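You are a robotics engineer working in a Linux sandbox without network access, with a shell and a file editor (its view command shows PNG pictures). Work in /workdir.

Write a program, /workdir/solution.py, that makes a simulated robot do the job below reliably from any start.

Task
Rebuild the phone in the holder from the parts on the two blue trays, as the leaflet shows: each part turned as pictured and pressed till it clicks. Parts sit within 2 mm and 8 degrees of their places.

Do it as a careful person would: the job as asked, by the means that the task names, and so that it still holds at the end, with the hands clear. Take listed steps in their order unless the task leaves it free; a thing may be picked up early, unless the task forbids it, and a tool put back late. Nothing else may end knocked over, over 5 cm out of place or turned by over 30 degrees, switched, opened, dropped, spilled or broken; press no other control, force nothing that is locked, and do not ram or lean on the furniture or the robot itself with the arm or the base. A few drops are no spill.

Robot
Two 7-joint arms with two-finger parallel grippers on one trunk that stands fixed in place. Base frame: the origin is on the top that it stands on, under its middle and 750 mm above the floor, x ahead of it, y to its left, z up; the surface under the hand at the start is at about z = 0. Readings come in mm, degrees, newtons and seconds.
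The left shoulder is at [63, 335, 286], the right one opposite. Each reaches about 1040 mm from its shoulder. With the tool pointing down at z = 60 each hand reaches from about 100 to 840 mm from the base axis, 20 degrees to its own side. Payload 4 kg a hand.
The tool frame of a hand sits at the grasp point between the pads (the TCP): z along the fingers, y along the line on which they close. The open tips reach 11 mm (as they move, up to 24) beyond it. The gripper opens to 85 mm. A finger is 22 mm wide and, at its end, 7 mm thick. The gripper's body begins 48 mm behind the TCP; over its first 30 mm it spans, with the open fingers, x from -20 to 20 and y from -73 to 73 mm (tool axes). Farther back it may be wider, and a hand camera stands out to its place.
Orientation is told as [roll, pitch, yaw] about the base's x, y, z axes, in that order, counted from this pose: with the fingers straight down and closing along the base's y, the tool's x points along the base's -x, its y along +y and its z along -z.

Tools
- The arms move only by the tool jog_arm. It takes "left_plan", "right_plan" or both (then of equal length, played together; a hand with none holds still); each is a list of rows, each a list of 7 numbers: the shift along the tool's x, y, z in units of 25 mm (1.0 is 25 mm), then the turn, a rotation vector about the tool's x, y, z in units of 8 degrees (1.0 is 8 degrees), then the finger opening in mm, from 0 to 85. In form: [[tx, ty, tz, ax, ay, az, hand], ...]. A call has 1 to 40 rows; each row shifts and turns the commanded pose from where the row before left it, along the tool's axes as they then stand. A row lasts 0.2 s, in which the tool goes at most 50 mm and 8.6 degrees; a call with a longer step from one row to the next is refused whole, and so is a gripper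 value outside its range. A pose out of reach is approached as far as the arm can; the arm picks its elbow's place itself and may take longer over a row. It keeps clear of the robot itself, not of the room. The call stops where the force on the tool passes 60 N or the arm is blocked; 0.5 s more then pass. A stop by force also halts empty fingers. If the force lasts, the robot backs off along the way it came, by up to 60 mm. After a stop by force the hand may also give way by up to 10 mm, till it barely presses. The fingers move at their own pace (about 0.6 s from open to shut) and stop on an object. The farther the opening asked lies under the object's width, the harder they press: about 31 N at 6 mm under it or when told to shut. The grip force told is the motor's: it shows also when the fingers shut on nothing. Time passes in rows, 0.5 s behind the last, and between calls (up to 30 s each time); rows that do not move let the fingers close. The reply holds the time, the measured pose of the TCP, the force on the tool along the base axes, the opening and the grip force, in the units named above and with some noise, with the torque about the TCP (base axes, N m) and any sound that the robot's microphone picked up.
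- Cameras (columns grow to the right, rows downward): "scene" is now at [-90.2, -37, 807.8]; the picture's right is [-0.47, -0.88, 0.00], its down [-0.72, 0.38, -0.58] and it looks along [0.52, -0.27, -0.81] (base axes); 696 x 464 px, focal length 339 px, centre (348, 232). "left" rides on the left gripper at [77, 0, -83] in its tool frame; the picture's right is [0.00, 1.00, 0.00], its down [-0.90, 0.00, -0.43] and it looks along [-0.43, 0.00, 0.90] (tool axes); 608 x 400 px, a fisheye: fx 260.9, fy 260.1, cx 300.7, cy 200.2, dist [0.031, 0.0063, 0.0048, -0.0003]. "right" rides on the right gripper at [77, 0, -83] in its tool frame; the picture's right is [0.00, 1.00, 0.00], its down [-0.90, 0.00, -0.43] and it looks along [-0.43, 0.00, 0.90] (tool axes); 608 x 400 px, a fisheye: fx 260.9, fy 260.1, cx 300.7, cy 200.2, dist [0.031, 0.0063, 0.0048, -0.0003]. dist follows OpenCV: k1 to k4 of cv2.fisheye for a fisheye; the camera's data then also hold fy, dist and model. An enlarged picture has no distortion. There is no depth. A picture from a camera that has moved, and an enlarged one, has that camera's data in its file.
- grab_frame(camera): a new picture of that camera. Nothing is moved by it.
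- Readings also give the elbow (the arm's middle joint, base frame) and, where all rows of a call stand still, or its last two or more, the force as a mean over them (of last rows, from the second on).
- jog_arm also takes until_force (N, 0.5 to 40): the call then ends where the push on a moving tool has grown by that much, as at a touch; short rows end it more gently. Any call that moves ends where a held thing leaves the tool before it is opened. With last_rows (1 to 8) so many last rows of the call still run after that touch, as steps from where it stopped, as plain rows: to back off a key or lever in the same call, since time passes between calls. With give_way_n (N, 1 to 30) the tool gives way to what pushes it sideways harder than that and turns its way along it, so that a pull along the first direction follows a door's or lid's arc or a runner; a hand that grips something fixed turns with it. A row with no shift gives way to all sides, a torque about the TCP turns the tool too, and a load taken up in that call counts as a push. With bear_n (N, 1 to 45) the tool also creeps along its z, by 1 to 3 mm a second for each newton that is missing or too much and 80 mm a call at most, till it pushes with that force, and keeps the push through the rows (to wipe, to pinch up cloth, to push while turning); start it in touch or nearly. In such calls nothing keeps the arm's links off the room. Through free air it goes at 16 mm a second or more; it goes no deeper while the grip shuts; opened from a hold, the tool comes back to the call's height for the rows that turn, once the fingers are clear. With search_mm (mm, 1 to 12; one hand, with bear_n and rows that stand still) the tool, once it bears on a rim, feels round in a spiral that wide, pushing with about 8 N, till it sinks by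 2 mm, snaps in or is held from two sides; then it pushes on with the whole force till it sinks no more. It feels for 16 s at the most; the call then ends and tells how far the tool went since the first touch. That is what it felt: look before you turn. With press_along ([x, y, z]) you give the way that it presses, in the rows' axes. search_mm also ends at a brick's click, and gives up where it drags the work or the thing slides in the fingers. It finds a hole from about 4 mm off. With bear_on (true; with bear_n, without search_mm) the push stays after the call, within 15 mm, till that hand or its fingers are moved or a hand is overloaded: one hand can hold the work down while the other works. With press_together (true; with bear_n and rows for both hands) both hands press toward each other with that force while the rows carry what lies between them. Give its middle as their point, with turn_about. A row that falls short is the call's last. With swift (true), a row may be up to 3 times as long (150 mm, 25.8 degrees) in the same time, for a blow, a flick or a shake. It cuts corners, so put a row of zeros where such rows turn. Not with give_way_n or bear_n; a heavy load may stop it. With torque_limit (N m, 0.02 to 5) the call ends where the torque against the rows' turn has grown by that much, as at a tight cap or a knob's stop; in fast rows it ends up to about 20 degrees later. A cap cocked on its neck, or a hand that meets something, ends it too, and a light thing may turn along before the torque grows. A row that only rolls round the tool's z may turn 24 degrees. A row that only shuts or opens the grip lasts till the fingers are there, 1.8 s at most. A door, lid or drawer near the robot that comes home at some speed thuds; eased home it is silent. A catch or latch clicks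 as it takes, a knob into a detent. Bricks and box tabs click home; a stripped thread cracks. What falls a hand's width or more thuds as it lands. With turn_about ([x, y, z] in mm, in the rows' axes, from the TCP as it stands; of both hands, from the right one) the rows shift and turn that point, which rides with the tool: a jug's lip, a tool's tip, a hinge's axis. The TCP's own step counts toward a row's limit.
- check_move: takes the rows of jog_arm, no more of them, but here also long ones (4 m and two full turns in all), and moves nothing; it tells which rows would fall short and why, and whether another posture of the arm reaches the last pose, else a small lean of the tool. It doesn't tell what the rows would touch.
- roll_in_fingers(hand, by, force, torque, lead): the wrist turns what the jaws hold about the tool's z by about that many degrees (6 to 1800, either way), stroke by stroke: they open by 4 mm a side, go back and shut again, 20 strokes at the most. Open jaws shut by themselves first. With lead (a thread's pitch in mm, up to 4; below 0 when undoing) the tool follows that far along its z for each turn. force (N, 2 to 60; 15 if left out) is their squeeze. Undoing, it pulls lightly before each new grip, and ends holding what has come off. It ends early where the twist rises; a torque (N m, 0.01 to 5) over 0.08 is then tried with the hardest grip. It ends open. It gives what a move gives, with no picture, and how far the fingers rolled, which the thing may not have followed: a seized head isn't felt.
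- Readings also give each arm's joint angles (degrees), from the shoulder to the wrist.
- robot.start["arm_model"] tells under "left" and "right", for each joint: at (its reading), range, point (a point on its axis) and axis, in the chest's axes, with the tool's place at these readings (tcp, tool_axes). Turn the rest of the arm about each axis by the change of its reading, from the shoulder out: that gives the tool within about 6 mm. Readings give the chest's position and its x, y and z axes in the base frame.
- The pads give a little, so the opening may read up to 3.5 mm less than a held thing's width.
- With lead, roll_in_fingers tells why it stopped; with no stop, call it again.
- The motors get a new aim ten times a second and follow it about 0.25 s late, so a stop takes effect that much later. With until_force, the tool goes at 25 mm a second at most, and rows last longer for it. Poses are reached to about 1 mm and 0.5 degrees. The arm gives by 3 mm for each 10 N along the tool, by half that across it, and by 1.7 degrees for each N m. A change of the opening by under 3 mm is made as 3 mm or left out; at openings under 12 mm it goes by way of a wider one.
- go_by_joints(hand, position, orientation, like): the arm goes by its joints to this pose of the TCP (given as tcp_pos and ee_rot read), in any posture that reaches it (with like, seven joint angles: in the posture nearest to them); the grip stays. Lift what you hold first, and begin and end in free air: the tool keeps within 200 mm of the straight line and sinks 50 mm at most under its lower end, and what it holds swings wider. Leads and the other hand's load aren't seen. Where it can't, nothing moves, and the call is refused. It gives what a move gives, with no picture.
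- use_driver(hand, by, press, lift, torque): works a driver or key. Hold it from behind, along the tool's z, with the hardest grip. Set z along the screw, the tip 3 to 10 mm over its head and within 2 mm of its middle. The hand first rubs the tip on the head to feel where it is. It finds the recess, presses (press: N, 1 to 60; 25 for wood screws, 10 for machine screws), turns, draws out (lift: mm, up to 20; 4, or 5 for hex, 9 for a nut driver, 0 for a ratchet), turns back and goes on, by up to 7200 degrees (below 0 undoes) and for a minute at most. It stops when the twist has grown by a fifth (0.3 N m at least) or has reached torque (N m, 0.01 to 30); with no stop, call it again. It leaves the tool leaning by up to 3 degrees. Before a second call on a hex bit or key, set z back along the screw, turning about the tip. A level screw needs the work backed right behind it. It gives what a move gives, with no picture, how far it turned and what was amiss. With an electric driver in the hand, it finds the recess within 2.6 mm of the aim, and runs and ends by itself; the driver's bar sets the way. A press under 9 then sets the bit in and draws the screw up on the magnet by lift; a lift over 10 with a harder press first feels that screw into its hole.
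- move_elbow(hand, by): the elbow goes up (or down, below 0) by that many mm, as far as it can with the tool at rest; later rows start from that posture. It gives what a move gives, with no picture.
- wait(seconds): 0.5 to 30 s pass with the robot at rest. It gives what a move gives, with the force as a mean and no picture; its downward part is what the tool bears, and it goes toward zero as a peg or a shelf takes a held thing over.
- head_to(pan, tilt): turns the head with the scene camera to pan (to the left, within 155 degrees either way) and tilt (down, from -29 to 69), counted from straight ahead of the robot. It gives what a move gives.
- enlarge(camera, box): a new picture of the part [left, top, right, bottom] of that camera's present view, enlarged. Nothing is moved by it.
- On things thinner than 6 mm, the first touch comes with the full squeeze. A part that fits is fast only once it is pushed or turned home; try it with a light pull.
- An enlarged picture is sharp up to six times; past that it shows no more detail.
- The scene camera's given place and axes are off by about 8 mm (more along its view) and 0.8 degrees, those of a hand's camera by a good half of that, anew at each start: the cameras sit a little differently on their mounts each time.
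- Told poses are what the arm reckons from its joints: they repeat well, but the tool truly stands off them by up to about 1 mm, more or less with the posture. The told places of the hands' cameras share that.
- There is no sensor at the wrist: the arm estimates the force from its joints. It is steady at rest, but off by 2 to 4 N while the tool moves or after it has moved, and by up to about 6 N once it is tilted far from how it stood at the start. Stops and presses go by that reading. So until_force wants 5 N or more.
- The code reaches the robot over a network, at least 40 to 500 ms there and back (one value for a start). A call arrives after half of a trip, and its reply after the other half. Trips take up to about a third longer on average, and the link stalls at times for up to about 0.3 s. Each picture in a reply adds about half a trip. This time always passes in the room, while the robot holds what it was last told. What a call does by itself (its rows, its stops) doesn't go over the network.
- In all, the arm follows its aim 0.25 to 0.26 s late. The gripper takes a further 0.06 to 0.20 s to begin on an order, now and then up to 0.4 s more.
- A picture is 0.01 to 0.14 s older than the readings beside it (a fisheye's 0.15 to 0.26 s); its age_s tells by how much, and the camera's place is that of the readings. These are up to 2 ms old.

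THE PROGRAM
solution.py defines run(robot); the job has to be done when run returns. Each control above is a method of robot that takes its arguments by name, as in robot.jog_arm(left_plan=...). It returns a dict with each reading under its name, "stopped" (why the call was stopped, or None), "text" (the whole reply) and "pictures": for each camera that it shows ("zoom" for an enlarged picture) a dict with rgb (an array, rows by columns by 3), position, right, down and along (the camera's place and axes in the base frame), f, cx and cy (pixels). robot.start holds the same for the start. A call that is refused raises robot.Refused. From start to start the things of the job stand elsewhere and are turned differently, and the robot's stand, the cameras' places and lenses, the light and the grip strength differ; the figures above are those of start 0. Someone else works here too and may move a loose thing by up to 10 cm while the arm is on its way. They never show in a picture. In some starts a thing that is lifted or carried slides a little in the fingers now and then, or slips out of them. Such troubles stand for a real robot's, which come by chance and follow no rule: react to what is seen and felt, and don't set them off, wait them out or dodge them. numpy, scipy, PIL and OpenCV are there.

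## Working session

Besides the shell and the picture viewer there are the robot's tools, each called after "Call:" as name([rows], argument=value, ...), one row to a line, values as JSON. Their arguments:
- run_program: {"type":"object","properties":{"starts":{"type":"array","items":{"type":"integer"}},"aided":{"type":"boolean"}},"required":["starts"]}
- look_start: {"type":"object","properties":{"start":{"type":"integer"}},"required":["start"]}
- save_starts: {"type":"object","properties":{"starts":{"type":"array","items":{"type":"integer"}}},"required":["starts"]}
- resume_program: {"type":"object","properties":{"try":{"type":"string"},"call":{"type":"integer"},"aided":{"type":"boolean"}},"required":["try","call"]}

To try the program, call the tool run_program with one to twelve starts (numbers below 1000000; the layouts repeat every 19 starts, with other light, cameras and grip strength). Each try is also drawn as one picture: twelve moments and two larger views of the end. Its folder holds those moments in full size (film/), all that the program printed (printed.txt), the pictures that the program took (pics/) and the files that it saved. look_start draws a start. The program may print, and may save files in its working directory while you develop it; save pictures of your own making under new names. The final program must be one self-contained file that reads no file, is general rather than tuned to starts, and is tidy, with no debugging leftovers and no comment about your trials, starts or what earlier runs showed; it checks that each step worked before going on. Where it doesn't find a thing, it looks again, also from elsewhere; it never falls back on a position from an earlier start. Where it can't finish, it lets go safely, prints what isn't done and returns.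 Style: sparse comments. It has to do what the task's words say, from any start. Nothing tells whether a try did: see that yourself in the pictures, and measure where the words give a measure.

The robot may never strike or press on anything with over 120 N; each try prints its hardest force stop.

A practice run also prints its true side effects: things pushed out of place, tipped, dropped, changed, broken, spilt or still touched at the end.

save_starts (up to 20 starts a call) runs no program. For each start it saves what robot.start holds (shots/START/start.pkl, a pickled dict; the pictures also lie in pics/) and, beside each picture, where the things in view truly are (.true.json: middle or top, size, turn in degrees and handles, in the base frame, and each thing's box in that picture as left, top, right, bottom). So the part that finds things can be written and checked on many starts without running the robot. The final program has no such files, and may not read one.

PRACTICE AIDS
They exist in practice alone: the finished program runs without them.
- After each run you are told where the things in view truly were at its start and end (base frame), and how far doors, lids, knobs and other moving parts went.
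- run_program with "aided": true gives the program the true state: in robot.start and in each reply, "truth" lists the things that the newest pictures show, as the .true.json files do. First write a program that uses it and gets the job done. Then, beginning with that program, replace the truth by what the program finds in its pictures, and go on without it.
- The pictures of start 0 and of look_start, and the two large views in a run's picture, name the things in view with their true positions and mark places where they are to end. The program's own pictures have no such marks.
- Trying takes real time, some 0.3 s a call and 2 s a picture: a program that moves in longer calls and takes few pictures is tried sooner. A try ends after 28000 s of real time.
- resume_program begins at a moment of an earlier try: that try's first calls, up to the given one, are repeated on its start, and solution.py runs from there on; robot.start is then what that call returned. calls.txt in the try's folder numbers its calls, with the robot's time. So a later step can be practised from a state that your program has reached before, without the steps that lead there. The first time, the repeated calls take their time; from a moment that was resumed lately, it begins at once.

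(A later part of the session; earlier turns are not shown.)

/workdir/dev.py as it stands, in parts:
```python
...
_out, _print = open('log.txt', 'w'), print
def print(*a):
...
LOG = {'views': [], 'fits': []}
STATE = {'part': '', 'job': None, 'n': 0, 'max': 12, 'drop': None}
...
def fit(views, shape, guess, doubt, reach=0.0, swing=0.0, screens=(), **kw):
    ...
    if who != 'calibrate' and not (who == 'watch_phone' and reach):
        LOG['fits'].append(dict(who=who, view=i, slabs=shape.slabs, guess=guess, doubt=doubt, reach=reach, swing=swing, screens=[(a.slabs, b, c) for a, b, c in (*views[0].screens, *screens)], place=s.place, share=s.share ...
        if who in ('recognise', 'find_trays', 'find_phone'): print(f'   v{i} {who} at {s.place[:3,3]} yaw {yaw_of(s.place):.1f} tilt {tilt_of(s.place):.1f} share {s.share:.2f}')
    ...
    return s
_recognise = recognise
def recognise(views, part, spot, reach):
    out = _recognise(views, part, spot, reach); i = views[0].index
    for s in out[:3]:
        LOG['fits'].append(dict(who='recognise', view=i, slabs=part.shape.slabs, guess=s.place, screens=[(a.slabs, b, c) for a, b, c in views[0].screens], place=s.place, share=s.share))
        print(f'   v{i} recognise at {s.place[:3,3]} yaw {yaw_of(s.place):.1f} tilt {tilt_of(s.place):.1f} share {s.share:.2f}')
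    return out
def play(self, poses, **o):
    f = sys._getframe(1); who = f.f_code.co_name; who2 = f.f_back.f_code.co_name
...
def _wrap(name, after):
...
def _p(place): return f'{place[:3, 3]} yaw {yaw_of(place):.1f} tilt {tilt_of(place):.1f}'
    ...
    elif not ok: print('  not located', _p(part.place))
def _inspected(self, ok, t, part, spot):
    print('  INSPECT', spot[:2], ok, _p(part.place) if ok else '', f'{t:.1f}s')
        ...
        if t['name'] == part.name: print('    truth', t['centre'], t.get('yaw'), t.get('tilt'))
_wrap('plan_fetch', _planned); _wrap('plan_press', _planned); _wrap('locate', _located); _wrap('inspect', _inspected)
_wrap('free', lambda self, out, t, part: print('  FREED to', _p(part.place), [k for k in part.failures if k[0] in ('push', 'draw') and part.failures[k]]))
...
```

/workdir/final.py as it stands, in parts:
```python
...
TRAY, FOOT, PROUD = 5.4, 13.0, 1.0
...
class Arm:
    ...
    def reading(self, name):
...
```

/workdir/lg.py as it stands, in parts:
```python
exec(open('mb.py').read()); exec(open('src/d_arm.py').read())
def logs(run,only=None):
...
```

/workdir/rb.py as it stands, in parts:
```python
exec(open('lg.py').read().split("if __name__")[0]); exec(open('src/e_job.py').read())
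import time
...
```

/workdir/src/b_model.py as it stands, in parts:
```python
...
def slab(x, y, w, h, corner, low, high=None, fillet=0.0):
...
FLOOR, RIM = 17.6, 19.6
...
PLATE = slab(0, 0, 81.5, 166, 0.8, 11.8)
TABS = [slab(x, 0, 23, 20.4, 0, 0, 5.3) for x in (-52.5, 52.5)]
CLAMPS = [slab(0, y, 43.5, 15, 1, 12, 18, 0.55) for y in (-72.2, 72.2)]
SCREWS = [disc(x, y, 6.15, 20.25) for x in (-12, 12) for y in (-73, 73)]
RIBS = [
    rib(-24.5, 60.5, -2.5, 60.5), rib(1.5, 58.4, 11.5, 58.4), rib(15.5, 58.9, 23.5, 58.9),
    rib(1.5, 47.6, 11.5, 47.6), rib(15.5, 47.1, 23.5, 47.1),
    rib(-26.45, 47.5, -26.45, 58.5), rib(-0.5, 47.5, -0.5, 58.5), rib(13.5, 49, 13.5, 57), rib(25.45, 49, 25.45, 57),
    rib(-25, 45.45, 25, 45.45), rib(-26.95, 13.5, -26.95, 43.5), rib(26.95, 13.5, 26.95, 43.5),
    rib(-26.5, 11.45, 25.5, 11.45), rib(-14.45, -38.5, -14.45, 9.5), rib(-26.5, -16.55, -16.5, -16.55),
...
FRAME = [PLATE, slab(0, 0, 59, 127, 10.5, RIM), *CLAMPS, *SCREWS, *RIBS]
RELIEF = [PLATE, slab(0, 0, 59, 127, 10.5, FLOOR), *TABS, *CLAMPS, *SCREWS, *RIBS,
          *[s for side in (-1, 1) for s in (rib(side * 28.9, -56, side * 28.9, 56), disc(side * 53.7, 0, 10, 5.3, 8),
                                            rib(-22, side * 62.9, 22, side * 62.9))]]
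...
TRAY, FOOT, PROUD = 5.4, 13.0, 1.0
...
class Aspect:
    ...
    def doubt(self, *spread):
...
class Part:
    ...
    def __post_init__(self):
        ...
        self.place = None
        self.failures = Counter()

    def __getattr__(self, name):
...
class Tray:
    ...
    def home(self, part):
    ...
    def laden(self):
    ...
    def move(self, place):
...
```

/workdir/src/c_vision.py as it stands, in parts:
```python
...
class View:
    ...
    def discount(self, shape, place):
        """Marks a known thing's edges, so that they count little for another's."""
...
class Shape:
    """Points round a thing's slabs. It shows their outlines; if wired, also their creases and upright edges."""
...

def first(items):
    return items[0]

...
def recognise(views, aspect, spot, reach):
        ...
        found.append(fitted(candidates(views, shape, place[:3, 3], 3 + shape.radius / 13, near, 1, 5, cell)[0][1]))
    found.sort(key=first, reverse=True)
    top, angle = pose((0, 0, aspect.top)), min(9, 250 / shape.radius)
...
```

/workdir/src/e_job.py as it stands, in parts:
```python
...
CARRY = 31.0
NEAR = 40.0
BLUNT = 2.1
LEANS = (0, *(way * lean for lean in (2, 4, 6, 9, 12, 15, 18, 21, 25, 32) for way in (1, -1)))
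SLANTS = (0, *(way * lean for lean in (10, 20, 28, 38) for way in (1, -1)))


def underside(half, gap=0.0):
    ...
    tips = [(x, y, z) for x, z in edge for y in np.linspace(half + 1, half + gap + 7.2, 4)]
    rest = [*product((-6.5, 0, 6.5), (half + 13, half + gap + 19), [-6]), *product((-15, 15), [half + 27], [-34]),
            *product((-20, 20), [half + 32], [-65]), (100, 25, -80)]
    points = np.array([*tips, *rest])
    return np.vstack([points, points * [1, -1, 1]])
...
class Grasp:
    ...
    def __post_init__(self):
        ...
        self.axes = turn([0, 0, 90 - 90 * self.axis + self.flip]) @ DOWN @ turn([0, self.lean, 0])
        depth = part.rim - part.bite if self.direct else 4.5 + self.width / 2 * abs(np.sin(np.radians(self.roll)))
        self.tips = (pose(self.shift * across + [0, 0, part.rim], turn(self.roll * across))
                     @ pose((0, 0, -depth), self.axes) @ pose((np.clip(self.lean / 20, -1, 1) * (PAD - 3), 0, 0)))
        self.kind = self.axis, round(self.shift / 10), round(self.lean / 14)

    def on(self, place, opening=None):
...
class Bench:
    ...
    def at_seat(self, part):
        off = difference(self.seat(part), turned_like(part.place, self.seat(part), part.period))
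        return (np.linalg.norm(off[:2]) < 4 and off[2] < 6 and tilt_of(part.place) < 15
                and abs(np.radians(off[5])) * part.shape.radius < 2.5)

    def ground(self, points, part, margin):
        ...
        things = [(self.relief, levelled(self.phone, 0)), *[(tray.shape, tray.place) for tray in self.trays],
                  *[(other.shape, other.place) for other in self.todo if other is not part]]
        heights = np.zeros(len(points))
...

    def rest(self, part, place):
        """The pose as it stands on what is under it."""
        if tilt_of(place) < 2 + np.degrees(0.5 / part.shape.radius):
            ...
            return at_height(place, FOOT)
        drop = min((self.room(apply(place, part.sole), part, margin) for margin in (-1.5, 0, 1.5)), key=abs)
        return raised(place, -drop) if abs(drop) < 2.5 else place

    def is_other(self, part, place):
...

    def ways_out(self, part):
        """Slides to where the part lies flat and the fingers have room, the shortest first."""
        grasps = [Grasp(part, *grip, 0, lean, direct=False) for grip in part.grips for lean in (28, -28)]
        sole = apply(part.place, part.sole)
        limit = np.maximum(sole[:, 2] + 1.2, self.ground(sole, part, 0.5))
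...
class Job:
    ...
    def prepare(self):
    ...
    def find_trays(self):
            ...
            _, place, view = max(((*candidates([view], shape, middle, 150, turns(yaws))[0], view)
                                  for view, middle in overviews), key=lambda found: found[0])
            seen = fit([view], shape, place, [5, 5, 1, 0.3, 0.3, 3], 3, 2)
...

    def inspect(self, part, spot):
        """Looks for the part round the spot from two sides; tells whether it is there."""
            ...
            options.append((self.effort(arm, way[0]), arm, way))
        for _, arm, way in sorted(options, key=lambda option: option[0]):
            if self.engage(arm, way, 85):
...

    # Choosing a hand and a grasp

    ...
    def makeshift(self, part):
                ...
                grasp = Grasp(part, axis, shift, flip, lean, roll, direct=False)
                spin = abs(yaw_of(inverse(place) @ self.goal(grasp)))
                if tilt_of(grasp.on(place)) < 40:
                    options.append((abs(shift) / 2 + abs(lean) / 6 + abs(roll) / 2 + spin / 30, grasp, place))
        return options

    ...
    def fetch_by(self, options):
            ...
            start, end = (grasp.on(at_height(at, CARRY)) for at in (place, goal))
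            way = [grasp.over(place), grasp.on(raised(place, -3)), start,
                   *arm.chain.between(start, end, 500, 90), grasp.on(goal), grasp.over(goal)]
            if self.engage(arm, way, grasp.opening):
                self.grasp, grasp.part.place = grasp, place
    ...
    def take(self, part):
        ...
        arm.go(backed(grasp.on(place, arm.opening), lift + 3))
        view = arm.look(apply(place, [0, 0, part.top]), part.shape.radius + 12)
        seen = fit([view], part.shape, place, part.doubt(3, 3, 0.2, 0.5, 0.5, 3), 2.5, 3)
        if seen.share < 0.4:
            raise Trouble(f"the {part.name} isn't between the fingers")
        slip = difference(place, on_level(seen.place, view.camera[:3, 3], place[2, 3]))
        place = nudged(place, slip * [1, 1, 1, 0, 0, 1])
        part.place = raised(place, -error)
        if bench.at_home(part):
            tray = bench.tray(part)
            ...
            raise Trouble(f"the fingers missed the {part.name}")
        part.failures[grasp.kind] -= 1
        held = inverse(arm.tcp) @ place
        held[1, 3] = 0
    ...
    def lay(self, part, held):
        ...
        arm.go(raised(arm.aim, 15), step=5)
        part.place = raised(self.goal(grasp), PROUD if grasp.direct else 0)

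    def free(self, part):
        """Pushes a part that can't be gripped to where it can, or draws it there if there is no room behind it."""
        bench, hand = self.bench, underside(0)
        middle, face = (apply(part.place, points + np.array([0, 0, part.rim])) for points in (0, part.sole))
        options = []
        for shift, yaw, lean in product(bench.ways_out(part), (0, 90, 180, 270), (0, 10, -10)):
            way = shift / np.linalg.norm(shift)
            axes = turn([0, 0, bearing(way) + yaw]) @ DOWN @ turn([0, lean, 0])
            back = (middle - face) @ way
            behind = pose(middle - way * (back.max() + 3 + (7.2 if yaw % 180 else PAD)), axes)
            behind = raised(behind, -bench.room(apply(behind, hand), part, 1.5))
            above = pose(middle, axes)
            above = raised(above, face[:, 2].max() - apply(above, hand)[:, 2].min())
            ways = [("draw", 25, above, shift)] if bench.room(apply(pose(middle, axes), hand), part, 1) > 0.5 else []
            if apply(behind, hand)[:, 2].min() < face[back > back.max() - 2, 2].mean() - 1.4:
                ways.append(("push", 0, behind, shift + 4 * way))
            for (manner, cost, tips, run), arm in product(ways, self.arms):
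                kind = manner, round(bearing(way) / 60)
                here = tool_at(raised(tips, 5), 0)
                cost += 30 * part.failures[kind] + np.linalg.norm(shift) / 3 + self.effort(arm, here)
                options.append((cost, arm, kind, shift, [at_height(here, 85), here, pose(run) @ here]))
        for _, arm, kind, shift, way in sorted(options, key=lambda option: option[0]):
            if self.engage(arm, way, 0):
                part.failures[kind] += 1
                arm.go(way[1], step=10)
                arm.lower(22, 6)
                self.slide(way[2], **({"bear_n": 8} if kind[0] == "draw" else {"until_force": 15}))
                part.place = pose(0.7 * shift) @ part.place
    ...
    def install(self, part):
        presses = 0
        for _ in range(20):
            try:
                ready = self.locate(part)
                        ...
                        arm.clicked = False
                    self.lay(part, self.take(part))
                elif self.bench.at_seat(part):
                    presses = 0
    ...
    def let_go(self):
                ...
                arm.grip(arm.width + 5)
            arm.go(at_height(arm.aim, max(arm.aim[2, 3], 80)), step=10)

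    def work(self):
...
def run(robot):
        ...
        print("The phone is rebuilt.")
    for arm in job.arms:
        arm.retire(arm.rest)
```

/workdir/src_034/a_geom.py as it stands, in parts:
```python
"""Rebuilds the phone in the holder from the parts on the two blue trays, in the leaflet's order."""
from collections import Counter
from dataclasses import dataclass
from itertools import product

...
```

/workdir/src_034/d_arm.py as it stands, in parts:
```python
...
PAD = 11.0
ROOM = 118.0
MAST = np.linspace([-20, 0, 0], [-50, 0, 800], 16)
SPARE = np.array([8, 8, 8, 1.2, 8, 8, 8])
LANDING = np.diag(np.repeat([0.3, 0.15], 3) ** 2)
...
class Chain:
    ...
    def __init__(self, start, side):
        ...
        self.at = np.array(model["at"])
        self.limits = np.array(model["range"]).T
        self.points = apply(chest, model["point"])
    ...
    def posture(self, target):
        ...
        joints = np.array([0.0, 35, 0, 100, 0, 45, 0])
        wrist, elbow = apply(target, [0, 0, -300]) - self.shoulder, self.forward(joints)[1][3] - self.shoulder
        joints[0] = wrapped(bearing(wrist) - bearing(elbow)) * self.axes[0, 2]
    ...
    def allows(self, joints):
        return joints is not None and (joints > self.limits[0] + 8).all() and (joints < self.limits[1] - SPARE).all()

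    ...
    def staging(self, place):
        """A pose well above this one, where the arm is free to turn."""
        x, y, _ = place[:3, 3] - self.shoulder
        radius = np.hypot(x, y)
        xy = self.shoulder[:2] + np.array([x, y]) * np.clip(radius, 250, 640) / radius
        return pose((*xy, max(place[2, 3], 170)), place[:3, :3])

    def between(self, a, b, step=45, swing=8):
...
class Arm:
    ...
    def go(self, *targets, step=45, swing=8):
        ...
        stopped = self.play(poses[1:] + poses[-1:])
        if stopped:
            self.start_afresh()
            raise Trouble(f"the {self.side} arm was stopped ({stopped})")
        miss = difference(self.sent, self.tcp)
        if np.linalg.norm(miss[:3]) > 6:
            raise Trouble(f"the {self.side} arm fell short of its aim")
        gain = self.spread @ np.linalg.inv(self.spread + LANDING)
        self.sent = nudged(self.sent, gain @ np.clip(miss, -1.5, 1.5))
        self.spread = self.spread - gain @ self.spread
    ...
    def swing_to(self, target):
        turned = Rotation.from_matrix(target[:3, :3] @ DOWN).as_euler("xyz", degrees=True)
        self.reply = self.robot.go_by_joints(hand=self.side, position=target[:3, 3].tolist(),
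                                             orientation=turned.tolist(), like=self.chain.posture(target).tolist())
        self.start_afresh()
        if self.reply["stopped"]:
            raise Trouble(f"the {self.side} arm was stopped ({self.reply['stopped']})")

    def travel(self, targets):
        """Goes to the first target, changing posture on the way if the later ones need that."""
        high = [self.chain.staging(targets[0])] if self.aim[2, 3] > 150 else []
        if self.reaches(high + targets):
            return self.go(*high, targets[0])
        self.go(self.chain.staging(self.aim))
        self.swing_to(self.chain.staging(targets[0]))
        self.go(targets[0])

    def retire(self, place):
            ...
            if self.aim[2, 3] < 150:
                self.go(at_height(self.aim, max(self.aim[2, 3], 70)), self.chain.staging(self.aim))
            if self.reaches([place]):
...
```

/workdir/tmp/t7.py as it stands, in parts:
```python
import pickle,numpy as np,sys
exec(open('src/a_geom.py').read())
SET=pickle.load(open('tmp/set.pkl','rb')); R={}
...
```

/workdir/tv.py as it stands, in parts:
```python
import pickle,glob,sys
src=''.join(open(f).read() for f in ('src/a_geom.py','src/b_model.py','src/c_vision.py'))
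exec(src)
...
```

```bash
cd /workdir; pkill -f t6.py; sed -i 's/^def first(items):/def rank(find):/; s/    return items\[0\]/    return find[0]/; s/key=first/key=rank/g' src/c_vision.py
export OMP_NUM_THREADS=1 OPENBLAS_NUM_THREADS=1; SEL="[0,23,27,28,55,72,79,80,84,97,102,143,180,38,104,124,138,165,169,174,146,130,103,94]"; nohup python tmp/t6.py 0 "$SEL" >tmp/o0 2>&1 &
export OMP_NUM_THREADS=1 OPENBLAS_NUM_THREADS=1; SEL="[0,23,27,28,55,72,79,80,84,97,102,143,180,38,104,124,138,165,169,174,146,130,103,94]"; nohup python tmp/t6.py 1 "$SEL" >tmp/o1 2>&1 &
sleep 8; cd /workdir; python - <<'P'
s=open('src/d_arm.py').read()
def rep(a,b,n=1):
    global s
    assert s.count(a)>=1,a
    s=s.replace(a,b)
rep("SPARE = np.array([8, 8, 8, 1.2, 8, 8, 8])","SPARE = np.array([[8, 8, 8, 18, 8, 8, 8], [-8, -8, -8, -1.2, -8, -8, -8]])")
rep('self.limits = np.array(model["range"]).T','self.limits = np.array(model["range"]).T + SPARE')
rep("(joints > self.limits[0] + 8).all() and (joints < self.limits[1] - SPARE).all()","(joints > self.limits[0]).all() and (joints < self.limits[1]).all()")
rep('''        x, y, _ = place[:3, 3] - self.shoulder
        radius = np.hypot(x, y)
        xy = self.shoulder[:2] + np.array([x, y]) * np.clip(radius, 250, 640) / radius
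        return pose((*xy, max(place[2, 3], 170)), place[:3, :3])
''','''        wrist = (apply(place, WRIST) - self.shoulder)[:2]
        radius = np.linalg.norm(wrist)
        return pose((*wrist * (np.clip(radius, 250, 640) / radius - 1), max(0, 170 - place[2, 3]))) @ place
''')
rep("apply(target, [0, 0, -300]) - self.shoulder","apply(target, WRIST) - self.shoulder")
rep("ROOM = 118.0\n","ROOM = 118.0\nWRIST = (0, 0, -300)\n")
rep('''        if stopped:
            self.start_afresh()
            raise Trouble(f"the {self.side} arm was stopped ({stopped})")
        miss = difference(self.sent, self.tcp)
        if np.linalg.norm(miss[:3]) > 6:
            raise Trouble(f"the {self.side} arm fell short of its aim")
''','''        miss = difference(self.sent, self.tcp)
        if stopped or np.linalg.norm(miss[:3]) > 6:
            self.start_afresh()
            raise Trouble(f"the {self.side} arm didn't arrive ({stopped or 'it fell short'})")
''')
rep('''        self.reply = self.robot.go_by_joints(hand=self.side, position=target[:3, 3].tolist(),
                                             orientation=turned.tolist(), like=self.chain.posture(target).tolist())
        self.start_afresh()
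        if self.reply["stopped"]:
            raise Trouble(f"the {self.side} arm was stopped ({self.reply['stopped']})")
''','''        try:
            self.reply = self.robot.go_by_joints(hand=self.side, position=target[:3, 3].tolist(),
                                                 orientation=turned.tolist(), like=self.chain.posture(target).tolist())
        except self.robot.Refused as refusal:
            raise Trouble(f"the {self.side} arm finds no way ({refusal})") from None
        self.start_afresh()
        if self.reply["stopped"]:
            raise Trouble(f"the {self.side} arm didn't arrive ({self.reply['stopped']})")

    def rise(self, *targets, step=45):
        """Gets up into free air, where it doesn't matter if it falls a little short."""
        with suppress(Trouble):
            self.go(*targets, step=step)
''')
rep('''        self.go(self.chain.staging(self.aim))
        self.swing_to(self.chain.staging(targets[0]))''','''        self.rise(self.chain.staging(self.aim))
        self.swing_to(self.chain.staging(targets[0]))''')
rep("                self.go(at_height(self.aim, max(self.aim[2, 3], 70)), self.chain.staging(self.aim))","                self.rise(at_height(self.aim, max(self.aim[2, 3], 70)), self.chain.staging(self.aim))")
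open('src/d_arm.py','w').write(s)

s=open('src/a_geom.py').read()
rep("from collections import Counter\n","from collections import Counter\nfrom contextlib import suppress\n")
open('src/a_geom.py','w').write(s)

s=open('src/b_model.py').read()
rep('''RELIEF = [PLATE, slab(0, 0, 59, 127, 10.5, FLOOR), *TABS, *CLAMPS, *SCREWS, *RIBS,
''','''RELIEF = [slab(*PLATE[:5], 0, 11.8), slab(0, 0, 59, 127, 10.5, FLOOR), *TABS, *CLAMPS, *SCREWS, *RIBS,
''')
open('src/b_model.py','w').write(s)

s=open('src/e_job.py').read()
rep('''SLANTS = (0, *(way * lean for lean in (10, 20, 28, 38) for way in (1, -1)))
''','''SLANTS = (0, *(way * lean for lean in (10, 20, 28, 38) for way in (1, -1)), 50, 60)
STEEPEST = (-42, 68)
''')
rep('''    rest = [*product((-6.5, 0, 6.5), (half + 13, half + gap + 19), [-6]), *product((-15, 15), [half + 27], [-34]),
            *product((-20, 20), [half + 32], [-65]), (100, 25, -80)]
''','''    rest = [*product((-PAD, PAD), (half + 1, half + gap + 7.2), (-8, -16, -24, -34)),
            *product((-6.5, 0, 6.5), (half + 13, half + gap + 19), [-6]), *product((-15, 15), [half + 27], [-34]),
            *product((-20, 20), (0, half + 32), [-65]), *product((-38, 38), (0, 15), [-100]), (100, 25, -80)]
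''')
rep('''        depth = part.rim - part.bite if self.direct else 4.5 + self.width / 2 * abs(np.sin(np.radians(self.roll)))
''','''        depth = max(4.5, part.rim * (part.swing == 90)) + self.width / 2 * abs(np.sin(np.radians(self.roll)))
        if self.direct:
            depth = part.rim - part.bite
''')
rep('''        self.kind = self.axis, round(self.shift / 10), round(self.lean / 14)
''','''        self.kind = part.swing, self.axis, round(self.shift / 10), round(self.lean / 14)

    def righting(self):
        """The lean that brings a fallen part nearest to upright, and by how much that turns it."""
        onward = self.flip == 0 if self.part.swing == 90 else self.lean < 12
        lean = np.clip(self.lean + (1 if onward else -1) * self.part.swing, *STEEPEST)
        return lean, abs(lean - self.lean)
''')
rep('''        return (np.linalg.norm(off[:2]) < 4 and off[2] < 6 and tilt_of(part.place) < 15
''','''        return (np.linalg.norm(off[:2]) < 4 and off[2] < 6 and tilt_of(part.place) < 15 and not part.swing
''')
rep('''                  *[(other.shape, other.place) for other in self.todo if other is not part]]''','''                  *[(other.shape, other.place) for other in self.todo if other is not part]]''')
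rep('''        drop = min((self.room(apply(place, part.sole), part, margin) for margin in (-1.5, 0, 1.5)), key=abs)
        return raised(place, -drop) if abs(drop) < 2.5 else place
''','''        gap = self.gap(part, place)
        return raised(place, -gap) if abs(gap) < 2.5 else place
''')
rep('''    def rest(self, part, place):
''','''    def gap(self, part, place):
        """How far the part would float over what is under it."""
        return min((self.room(apply(place, part.sole), part, margin) for margin in (-1.5, 0, 1.5)), key=abs)

    def rest(self, part, place):
''')
rep('''    def ways_out(self, part):
''','''    def clearings(self, part):
        """Open, flat spots at both ends of the holder, each with what speaks against it."""
        spots = apply(levelled(self.phone, 0), [(x, y, 0) for x in range(-90, 91, 15) for y in (-135, -120, 120, 135)])
        ring = np.array([turn([0, 0, angle])[0] * (part.whole.radius + 20) * k
                         for angle in range(0, 360, 30) for k in (0, 0.4, 0.7, 1)])
        heights = self.ground((spots[:, None] + ring).reshape(-1, 3), part, 3).reshape(len(spots), -1)
        spots[:, 2] = heights[:, 0]
        costs = 300 * (np.abs(heights - spots[:, 2:]) > 1).mean(1) + np.linalg.norm(spots - part.place[:3, 3], axis=1) / 20
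        return sorted(zip(costs, spots), key=rank)[:14]

    def ways_out(self, part):
''')
rep("        grasps = [Grasp(part, *grip, 0, lean, direct=False) for grip in part.grips for lean in (28, -28)]\n",
    "        grips = [(0, 0)] if part.swing == 90 else part.grips\n        grasps = [Grasp(part, *grip, flip, -38 if part.swing else 28, direct=False) for grip in grips for flip in (0, 180)]\n")
a=s.index("    def inspect(self, part, spot):"); b=s.index("    # Choosing a hand and a grasp")
s=s[:a]+'''    def survey(self, part, spot, crosswise):
        """Two views of the spot, in which the edges of all that is known count little."""
        bench, options = self.bench, []
        for arm, yaw, lean in product(self.arms, range(0, 360, 30), (0, 12, -12, 24, -24)):
            axes = turn([0, 0, yaw]) @ DOWN @ turn([0, lean, 0])
            way = [tool_at(pose(spot, axes) @ pose((-25, aside, -60)), 85) for aside in (-40, 40)]
            options.append((self.effort(arm, way[0]) + 4 * crosswise * abs(way[0][:3, 1] @ arm.aim[:3, 1]), arm, way))
        for _, arm, way in sorted(options, key=rank):
            if self.engage(arm, way, 85):
                break
        else:
            return []
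        views = [arm.look(spot, NEAR + part.shape.radius)]
        arm.go(way[1])
        views.append(arm.look(spot, NEAR + part.shape.radius))
        for tray in bench.trays:
            seen = fit(views, Shape(tray.laden(), 1.5), tray.place, [2, 2, 1, 0.2, 0.2, 0.5], 3.5)
            if seen.share > 0.5 and seen.count > 100:
                tray.move(seen.place)
        self.watch_phone(views, part, part.place)
        known = [(bench.relief.slabs, bench.phone), (bench.frame.slabs[1:2], bench.phone),
                 *((tray.laden(), tray.place) for tray in bench.trays)]
        for view, (slabs, place) in product(views, known):
            view.discount(Shape(slabs, wired=True), place)
        return views

    def inspect(self, part, spot, crosswise):
        """What may be the part round the spot: merit, aspect and pose of each find."""
        bench, spot = self.bench, np.r_[spot[:2], 12]
        views, finds = self.survey(part, spot, crosswise), []
        for part.aspect in part.aspects if views else ():
            for merit, place in recognise(views, part.aspect, spot, NEAR):
                merit -= 0.03 * max(0, abs(bench.gap(part, place)) - (2.5 if part.swing else 5))
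                merit -= 0.06 * sum(aspect is part.aspect and np.linalg.norm(at - place[:3, 3]) < 3
                                    for aspect, at in part.taken_for)
                if not bench.is_other(part, place):
                    finds.append((merit, part.aspect, place))
            if any(merit > SURE for merit, _, _ in finds):
                break
        part.aspect = part.aspects[0]
        return finds

    def spots(self, part, last):
        """Where to look for a part that has gone astray, the likeliest places first."""
        bench = self.bench
        yield last
        overviews = self.find_trays()
        yield bench.tray(part).home(part)[:3, 3]
        hints = [found for view, middle in overviews for found in candidates(
            [view], part.shape, middle + [0, 0, TRAY], 210, turns(np.arange(0, part.period or 1, 6)), 8)]
        hints.sort(key=lambda hint: np.linalg.norm(hint[1][:3, 3] - last) / 1500 - hint[0])
        hints = [place[:3, 3] for _, place in hints if not bench.is_other(part, place)]
        yield from hints[:2]
        yield from (last + 55 * turn([0, 0, angle])[0] for angle in range(0, 360, 60))
        yield from hints[2:5]
        yield from (last + 115 * turn([0, 0, angle])[0] for angle in range(0, 360, 30))

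    def search(self, part):
        """Looks at spot after spot, and again where something may be it. The longer it takes, the less will do."""
        bench, last, finds = self.bench, part.place[:3, 3], []
        part.aspect, part.place = part.aspects[0], raised(part.place, 500)
        try:
            for count, spot in enumerate(self.spots(part, last)):
                new = self.inspect(part, spot, False)
                merit, _, place = max(new, key=rank, default=(0, None, None))
                if 0.3 < merit < 0.5 or merit < 0.3 and not count:
                    new += self.inspect(part, place[:3, 3] if merit > 0.3 else spot, True)
                finds += new
                merit, aspect, place = max(finds, key=rank, default=(0, None, None))
                if merit > max(0.3, 0.44 - 0.02 * count):
                    break
            else:
                raise Lost(f"the {part.name} isn't to be found")
        finally:
            part.place = raised(part.place, -500)
        part.aspect = aspect
        part.taken_for.append((aspect, place[:3, 3]))
        part.place = turned_like(bench.rest(part, place), bench.tray(part).home(part), part.period)
        if bench.at_seat(part):
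            part.place = turned_like(part.place, bench.phone, part.period)

'''+s[b:]
rep("NEAR = 40.0\n","NEAR = 40.0\nSURE = 0.62\n")
rep('''                spin = abs(yaw_of(inverse(place) @ self.goal(grasp)))
                if tilt_of(grasp.on(place)) < 40:
                    options.append((abs(shift) / 2 + abs(lean) / 6 + abs(roll) / 2 + spin / 30, grasp, place))
''','''                if part.swing:
                    lacking = min(part.swing, 110) - grasp.righting()[1]
                    cost, fine = lacking / 2, lacking < (20 if part.swing == 180 else 35) and tilt_of(grasp.on(place)) < 66
                else:
                    cost, fine = abs(yaw_of(inverse(place) @ self.goal(grasp))) / 30, tilt_of(grasp.on(place)) < 40
                if fine and lean < (61 if part.swing else 40):
                    options.append((cost + abs(shift) / 2 + abs(lean) / 6 + abs(roll) / 2, grasp, place))
''')
rep('''            way = [grasp.over(place), grasp.on(raised(place, -3)), start,
                   *arm.chain.between(start, end, 500, 90), grasp.on(goal), grasp.over(goal)]
''','''            way = [grasp.over(place), grasp.on(raised(place, -3)), start]
            if not grasp.part.swing:
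                way += [*arm.chain.between(start, end, 500, 90), grasp.on(goal), grasp.over(goal)]
''')
rep('''        view = arm.look(apply(place, [0, 0, part.top]), part.shape.radius + 12)
        seen = fit([view], part.shape, place, part.doubt(3, 3, 0.2, 0.5, 0.5, 3), 2.5, 3)
        if seen.share < 0.4:
            raise Trouble(f"the {part.name} isn't between the fingers")
        slip = difference(place, on_level(seen.place, view.camera[:3, 3], place[2, 3]))
        place = nudged(place, slip * [1, 1, 1, 0, 0, 1])
''','''        view = arm.look(apply(place, [0, 0, part.top]), part.shape.radius + 12)
        seen = fit([view], part.shape, place, part.doubt(3, 3, 0.2, 0.5, 0.5, 3), 2.5, 3)
        sight = view.camera[:3, 3] - place[:3, 3]
        if seen.share > 0.4 and sight[2] > 0.3 * np.linalg.norm(sight):
            place = nudged(place, difference(place, on_level(seen.place, view.camera[:3, 3], place[2, 3])) * [1, 1, 1, 0, 0, 1])
        elif grasp.direct:
            raise Trouble(f"the {part.name} isn't between the fingers")
''')
rep('''        part.failures[grasp.kind] -= 1
''','''        part.taken_for.clear()
''')
rep('''        part.place = raised(self.goal(grasp), PROUD if grasp.direct else 0)
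''','''        part.place = raised(self.goal(grasp), PROUD if grasp.direct else 0)

    def right(self, part, held):
        """Turns a fallen part toward upright, as far as the hand can lean, and lets it topple on open ground."""
        grasp, arm = self.grasp, self.arm
        hand = underside(grasp.width / 2, grasp.gap) + [0, 0, tip_length(grasp.width)]
        load = apply(held, np.vstack([part.sole, part.sole + [0, 0, part.top]]))
        height = CARRY + 5 + np.linalg.norm(load, axis=1).max()
        options = []
        for (cost, spot), yaw in product(self.bench.clearings(part), range(0, 360, 20)):
            axes = turn([0, 0, yaw]) @ DOWN @ turn([0, grasp.righting()[0], 0])
            tool = pose(spot - axes @ held[:3, 3], axes)
            tool = raised(tool, spot[2] - apply(tool, np.vstack([hand, load]))[:, 2].min())
            if self.bench.room(apply(tool, hand), part, 6) > -1:
                options.append((cost + np.linalg.norm(difference(arm.aim, tool)[3:]) / 30, tool))
        try:
            arm.go(at_height(arm.aim, height), step=10)
            for _, tool in sorted(options, key=rank):
                if self.engage(arm, [at_height(tool, max(height, tool[2, 3] + 25)), raised(tool, -3)], arm.opening):
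                    break
            else:
                raise Trouble(f"the arm finds no room to turn the {part.name} over")
            arm.go(raised(tool, 8), step=10)
            arm.lower(12, 6)
        finally:
            part.place = levelled(arm.tcp @ held)
        arm.grip(grasp.width + 6)
        arm.go(raised(arm.aim, 45), step=10)
''')
rep("        for _ in range(20):\n","        for _ in range(30):\n")
rep('''                    self.lay(part, self.take(part))
''','''                    (self.right if part.swing else self.lay)(part, self.take(part))
                    part.failures[self.grasp.kind] -= 1
''')
rep("            arm.go(at_height(arm.aim, max(arm.aim[2, 3], 80)), step=10)\n","            arm.rise(at_height(arm.aim, max(arm.aim[2, 3], 80)), step=10)\n")
rep('''    for arm in job.arms:
        arm.retire(arm.rest)
''','''    for arm in job.arms:
        with suppress(Trouble):
            arm.retire(arm.rest)
''')
s=s.replace("key=lambda option: option[0]","key=rank").replace("key=lambda found: found[0]","key=rank")
open('src/e_job.py','w').write(s)
s=open('src/b_model.py').read()
rep("        self.failures = Counter()\n","        self.failures, self.taken_for = Counter(), []\n")
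open('src/b_model.py','w').write(s)
P
sleep 500; python tmp/t7.py
```

```text
0 earpiece 0 26s U* 0.48 t1 g-0 | D* 0.34 t5 g2 | S* 0.17 t49 g-2 | S 0.17 t12 g2
23 loudspea 0 38s U* 0.61 t2 g1 | D* 0.40 t22 g-9 | S* 0.17 t24 g-11 | S* 0.14 t51 g-3 | S -0.00 t28 g0
27 sim read 3 29s U* 0.74 t3 g-1 | D* 0.47 t6 g-2 | D 0.28 t9 g-3
28 slim bat 15 31s U* 0.50 t14 g0 | D* 0.49 t15 g-0 | D 0.23 t2 g-1
38 flex str 171 32s D* 0.73 t9 g-2 | U 0.45 t6 g-3
55 front ca 15 25s U* 0.66 t14 g0 | D* 0.47 t3 g-1 | S* 0.65 t76 g0 | D 0.18 t10 g-3
72 charging 0 41s U* 0.40 t1 g-1 | U 0.02 t34 g1
79 sim read 0 34s U* 0.68 t0 g1 | D* 0.37 t4 g-4 | S* 0.21 t19 g-10 | D 0.34 t10 g-1
80 slim bat 10 32s U* 0.70 t9 g0 | D* 0.52 t10 g0 | D 0.31 t3 g-2
84 slim bat 11 31s U* 0.68 t11 g1 | D* 0.59 t10 g-0 | D 0.18 t12 g1
94 port bra 35 34s U* 0.69 t34 g-0 | D* 0.25 t19 g-2 | S* 0.69 t62 g-0 | D 0.24 t10 g3
97 teal bac 7 29s U* 0.69 t9 g-3 | D* 0.69 t7 g-2 | U -0.02 t14 g-2
102 earpiece 0 38s U* 0.67 t12 g-2 | D* 0.60 t12 g-4 | S* 0.68 t84 g-1 | S* 0.93 t87 g0
103 front ca 48 21s U* 0.72 t46 g0 | D* 0.48 t5 g-2 | S* 0.72 t44 g1 | D 0.31 t32 g1
104 front ca 180 20s U* 0.14 t14 g-11 | D* 0.75 t4 g-0 | S* 0.44 t17 g5
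124 loudspea 180 34s U* 0.07 t23 g-10 | D* 0.75 t2 g-0
130 sim read 55 27s U* 0.09 t37 g-15 | S* 0.33 t23 g-0 | D 0.30 t4 g-2
138 port bra 157 28s U* 0.37 t33 g-8 | D* 0.47 t19 g-3 | S 0.21 t21 g-1
143 teal bac 15 28s U* 0.62 t16 g-3 | D* 0.56 t16 g-5 | D 0.27 t22 g-2
146 earpiece 90 24s U* 0.23 t38 g-7 | S* 0.17 t12 g-1 | S* 0.27 t3 g-1 | S 0.26 t25 g-1
165 charging 166 39s U* 0.33 t15 g-2 | D* 0.67 t18 g-1 | S* 0.18 t48 g-4 | S 0.20 t26 g0
169 loudspea 180 36s U* 0.17 t19 g-7 | D* 0.75 t5 g0 | S* 0.73 t88 g1 | S* 0.37 t39 g-9 | S 0.23 t24 g-2
174 sim read 180 30s U* 0.39 t0 g1 | D* 0.77 t0 g-0 | S 0.06 t34 g-1
180 slim bat 14 31s U* 0.58 t13 g0 | D* 0.57 t14 g-0 | D 0.22 t21 g4
```

```bash
cd /workdir; python - <<'P'
def rep(a,b):
    global s
    assert s.count(a)>=1,a
    s=s.replace(a,b)
s=open('src/e_job.py').read()
rep('''                merit -= 0.03 * max(0, abs(bench.gap(part, place)) - (2.5 if part.swing else 5))
''','''                merit -= 0.03 * max(0, abs(bench.gap(part, place)) - (2.5 if part.swing else 5))
                merit -= 0.004 * part.size.min() * bool(part.swing)
''')
rep("                if not bench.is_other(part, place):\n                    finds","                if tilt_of(place) < (45 if part.swing else 55) and not bench.is_other(part, place):\n                    finds")
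open('src/e_job.py','w').write(s)

s=open('dev.py').read()
a=s.index("_recognise = recognise"); b=s.index("def play(self")
s=s[:a]+'''_recognise = recognise
def recognise(views, aspect, spot, reach):
    out = _recognise(views, aspect, spot, reach); i = views[0].index
    for q, place in out[:2]:
        LOG['fits'].append(dict(who='recognise', view=i, swing=aspect.swing, shape=(aspect.whole.slabs, aspect.whole.frame), slabs=aspect.whole.slabs, screens=[], place=place, share=q))
    return out
'''+s[b:]
rep("LOG['fits'].append(dict(who=who, view=i, slabs=shape.slabs,","LOG['fits'].append(dict(who=who, view=i, shape=(shape.slabs, shape.frame), slabs=shape.slabs,")
a=s.index("def _inspected("); b=s.index("_wrap('plan_fetch'")
s=s[:a]+'''def _inspected(self, finds, t, part, spot, cross):
    print('  INSPECT', spot[:2], f'v{len(LOG["views"]) - 2}', ' | '.join(f'{q:.2f} s{a.swing} {pl[:3, 3].round()} t{tilt_of(pl):.0f}' for q, a, pl in sorted(finds, key=rank, reverse=True)[:3]), f'{t:.1f}s')
    tr = (self.robot.grab_frame(camera=self.arm.side).get('truth') or []) if 'truth' in self.robot.start else []
    for t in tr:
        if t['name'] == part.name: print('    truth', t['centre'], t.get('yaw'), t.get('tilt'))
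_wrap('search', lambda self, out, t, part: print('  FOUND', f's{part.swing}', _p(part.place)))
_wrap('right', lambda self, out, t, part, held: print('  RIGHTED', self.grasp.righting(), part.place[:3, 3], self.arm.reading('joint angles').round(), f'{t:.1f}s'))
'''+s[b:]
open('dev.py','w').write(s)
P
cat > exp.py <<'P'
CYCLES, SKIP = 2, ('main board', 'slim battery', 'board cover', 'teal back cover')
class _Home(Exception): pass
_take0, _lay0 = Job.take, Job.lay
def _take(self, part):
    if self.grasp.direct and not STATE['due']: raise _Home
    return _take0(self, part)
def _lay(self, part, held):
    if not (STATE['due'] and self.grasp.direct): return _lay0(self, part, held)
    STATE['due'] = False; arm, b, rng = self.arm, self.bench, STATE['rng']
    arm.go(raised(arm.aim, CARRY - FOOT), step=10)
    start, end = arm.aim, self.grasp.on(at_height(b.seat(part), CARRY)); way = arm.chain.between(start, end, 0.7, 0.3); good = []
    for k, tool in enumerate(way[25:], 25):
        at = tool @ held; c = at[None, :3, 3]
        under, near = b.ground(c, part, 0.8)[0], b.ground(c, part, 0.3 * part.size.min())[0]
        if near - under > 4.5: good += [k] * int(near - under)
    k = rng.choice(good) if good else len(way) // 2
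    arm.go(way[k], step=15); print('DROPPED at', (arm.tcp @ held)[:3, 3]); arm.grip(arm.width + 8)
    part.place = levelled(way[min(k + 15, len(way) - 1)] @ held)
    raise Trouble('dropped on purpose')
Job.take, Job.lay = _take, _lay
def _work(self):
    STATE['rng'] = np.random.default_rng(int(self.robot.start['pictures']['scene']['rgb'][::7, ::7].sum())); STATE['max'] = 7
    self.prepare()
    for part in list(self.bench.todo):
        for k in range(CYCLES * (part.name not in SKIP)):
            STATE['due'] = True
            try: self.install(part); break
            except _Home: print('HOME')
            except (Lost, SystemError) as e: print('LOST', e); _print('LOST', part.name, e); self.let_go(); part.aspect = part.aspects[0]; break
Job.work = _work
_spots0 = Job.spots
def _spots(self, part, last):
    for k, s in enumerate(_spots0(self, part, last)):
        if k < 1: yield s
    for k in range(2): yield last + STATE['rng'].normal(0, 10, 3)
Job.spots = _spots
P
cat > sm.py <<'P'
import sys,glob,re
for run in sys.argv[1].split(','):
    txt=open(glob.glob(f'runs/{run}*')[0]+'/log.txt').read()
    for sec in txt.split('\n== ')[1:]:
        name=sec.split('\n')[0]
        if len(sys.argv)>2 and not any(name.startswith(a) for a in sys.argv[2:]): continue
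        out=[]; last=None
        for l in sec.split('\n')[1:]:
            l=re.sub(r' +',' ',l.strip()).replace('[ ','[').replace(' ]',']')
            if l.startswith('INSPECT'):
                m=re.search(r'(v\d+) (\S+) (s\d+)',l); out.append(' '.join(m.groups()) if m else 'nothing'); continue
            l=re.sub(r'(\d+\.\d*)',lambda m:str(round(float(m.group(1)))),l)
            if l.startswith('FOUND'): out.append('F'+l.split(' ',2)[2].replace(' yaw ',' y').replace(' tilt ',' t'))
            elif l.startswith('truth'):
                if l!=last: out.append('T'+l[5:].replace(',',''))
                last=l
            elif l.startswith('grasp') and out: out.append('g'+re.sub(r", '[a-z ]*'\).*",')',l[5:]).replace(' ','').replace("'",'').replace('True','D').replace('False','').split('[')[0].replace('right','r').replace('left','l'))
            elif l.startswith('FREED'): out.append('FREE'+l[8:].split(' yaw')[0]+''.join(re.findall('push|draw',l)[-1:]))
            elif l.startswith('RIGHTED'): out.append('RIGHT'+''.join(re.findall(r'\((-?\d+)\)',l)[-1:]))
            elif 'trying again' in l and 'purpose' not in l: out.append('!'+l.split(': ',1)[1][4:].replace("arm didn't arrive (stopped in ",'').split(';')[0][:60])
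            elif l.startswith('HOME'): out.append('HOME')
            elif l.startswith(('LOST','STOP')): out.append(l[:50])
            elif 'heard' in l and 'snap' in l: out.append('SNAP')
            elif 'heard' in l: out.append(l.split('heard')[1][:20])
        if len(out)>1: print(f'{run[-2:]} {name}:',' | '.join(out)[:1100])
P
cat tmp/plan.py | head -50; ./build.sh dev.py exp.py; python -m pyflakes final.py 2>&1 | head
```

```text
import pickle,json,sys,time
exec(open('final.py').read()); np.set_printoptions(precision=0,suppress=True,linewidth=200)
H=pickle.load(open('tmp/holders.pkl','rb'))
def truth(k):
    T={}
    for c in ('scene','left','right'):
        for t in json.load(open(f'shots/{k%19}/pics/000_{c}.true.json'))['things']: T[t['name']]=t
    return T
def seg(p,q):
    return np.linspace(p,q,12)
def body(arm,q):
    T,P,_=arm.chain.forward(q); return np.vstack([seg(P[1]*[1,1,0],P[1]),seg(P[1],P[3]),seg(P[3],P[5]),seg(P[5],apply(T,[0,0,-40])),apply(T,[[60,0,-90],[0,40,-50],[0,-40,-50]])])
class R:
    class Refused(Exception): pass
    def __init__(s,k): s.start=pickle.load(open(f'shots/{k}/start.pkl','rb')); s.q={a:np.array(s.start[f'{a}_joint angles']) for a in ('left','right')}; s.swings=0; s.gap=1e9; s.mast=1e9; s.ey=1e9
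    def grab_frame(s,camera): return s.start
    def rep(s):
        r={'stopped':None,'text':''}
        for a in s.job.arms:
            T=a.chain.forward(s.q[a.side])[0]; r.update({f'{a.side}_tcp_pos':T[:3,3],f'{a.side}_ee_rot':Rotation.from_matrix(T[:3,:3]@DOWN).as_euler('xyz',degrees=True),f'{a.side}_joint angles':s.q[a.side],f'{a.side}_gripper_width':a.opening})
        return r
    def check(s):
        A,B=(body(a,s.q[a.side]) for a in s.job.arms); s.gap=min(s.gap,np.linalg.norm(A[:,None]-B,axis=2).min()); s.mast=min(s.mast,np.hypot(*np.vstack([A,B])[:,:2].T).min()); s.ey=min(s.ey,B[12:,1].min())
    def go_by_joints(s,hand,position,orientation,like):
        q0=s.q[hand]; s.swings+=1
        for t in np.linspace(0,1,8):
            s.q[hand]=q0+t*(np.array(like)-q0)
            if s.swings>2: s.check()
        return s.rep()
    def jog_arm(s,**kw):
        a=[a for a in s.job.arms if a.side+'_plan' in kw][0]; T=a.sent
        for row in kw[a.side+'_plan']:
            T=nudged(T,np.array(row[:6])*np.repeat([25,8],3)); q=a.chain.follow(s.q[a.side],T,rounds=6)
            if q is None or (q<a.chain.limits[0]).any() or (q>a.chain.limits[1]).any(): print('LIMIT',q,T[:3,3]); raise Trouble('limit')
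            s.q[a.side]=q; s.check()
        return s.rep()

def setup(k):
    r=R(k); b=Bench(); j=r.job=Job(r,b); T=truth(k); b.phone=pose((297,round((H[k][1,3])/50)*50+1,0),yaw=-90) if k!=16 else pose((247,-299,0),yaw=-90)
    j.spread(b.phone)
    for tray in b.trays:
        A=np.array([p.home[1:] for p in tray.parts],float); B=np.array([T[p.name]['centre'][:2] for p in tray.parts],float)
        yaw=np.median([T[p.name]['yaw'] for p in tray.parts if p.period==360]); Rr=turn([0,0,yaw])[:2,:2]
        tray.move(pose((*(B-A@Rr.T).mean(0),0),yaw=yaw))
    return r,j,b
if __name__=='__main__':
  for k in map(int,sys.argv[1:] or range(19)):
    r,j,b=setup(k); out=[]; t0=time.time()
    while b.todo:
        p=b.todo[0]; n=r.swings
python3.13: No module named pyflakes
```

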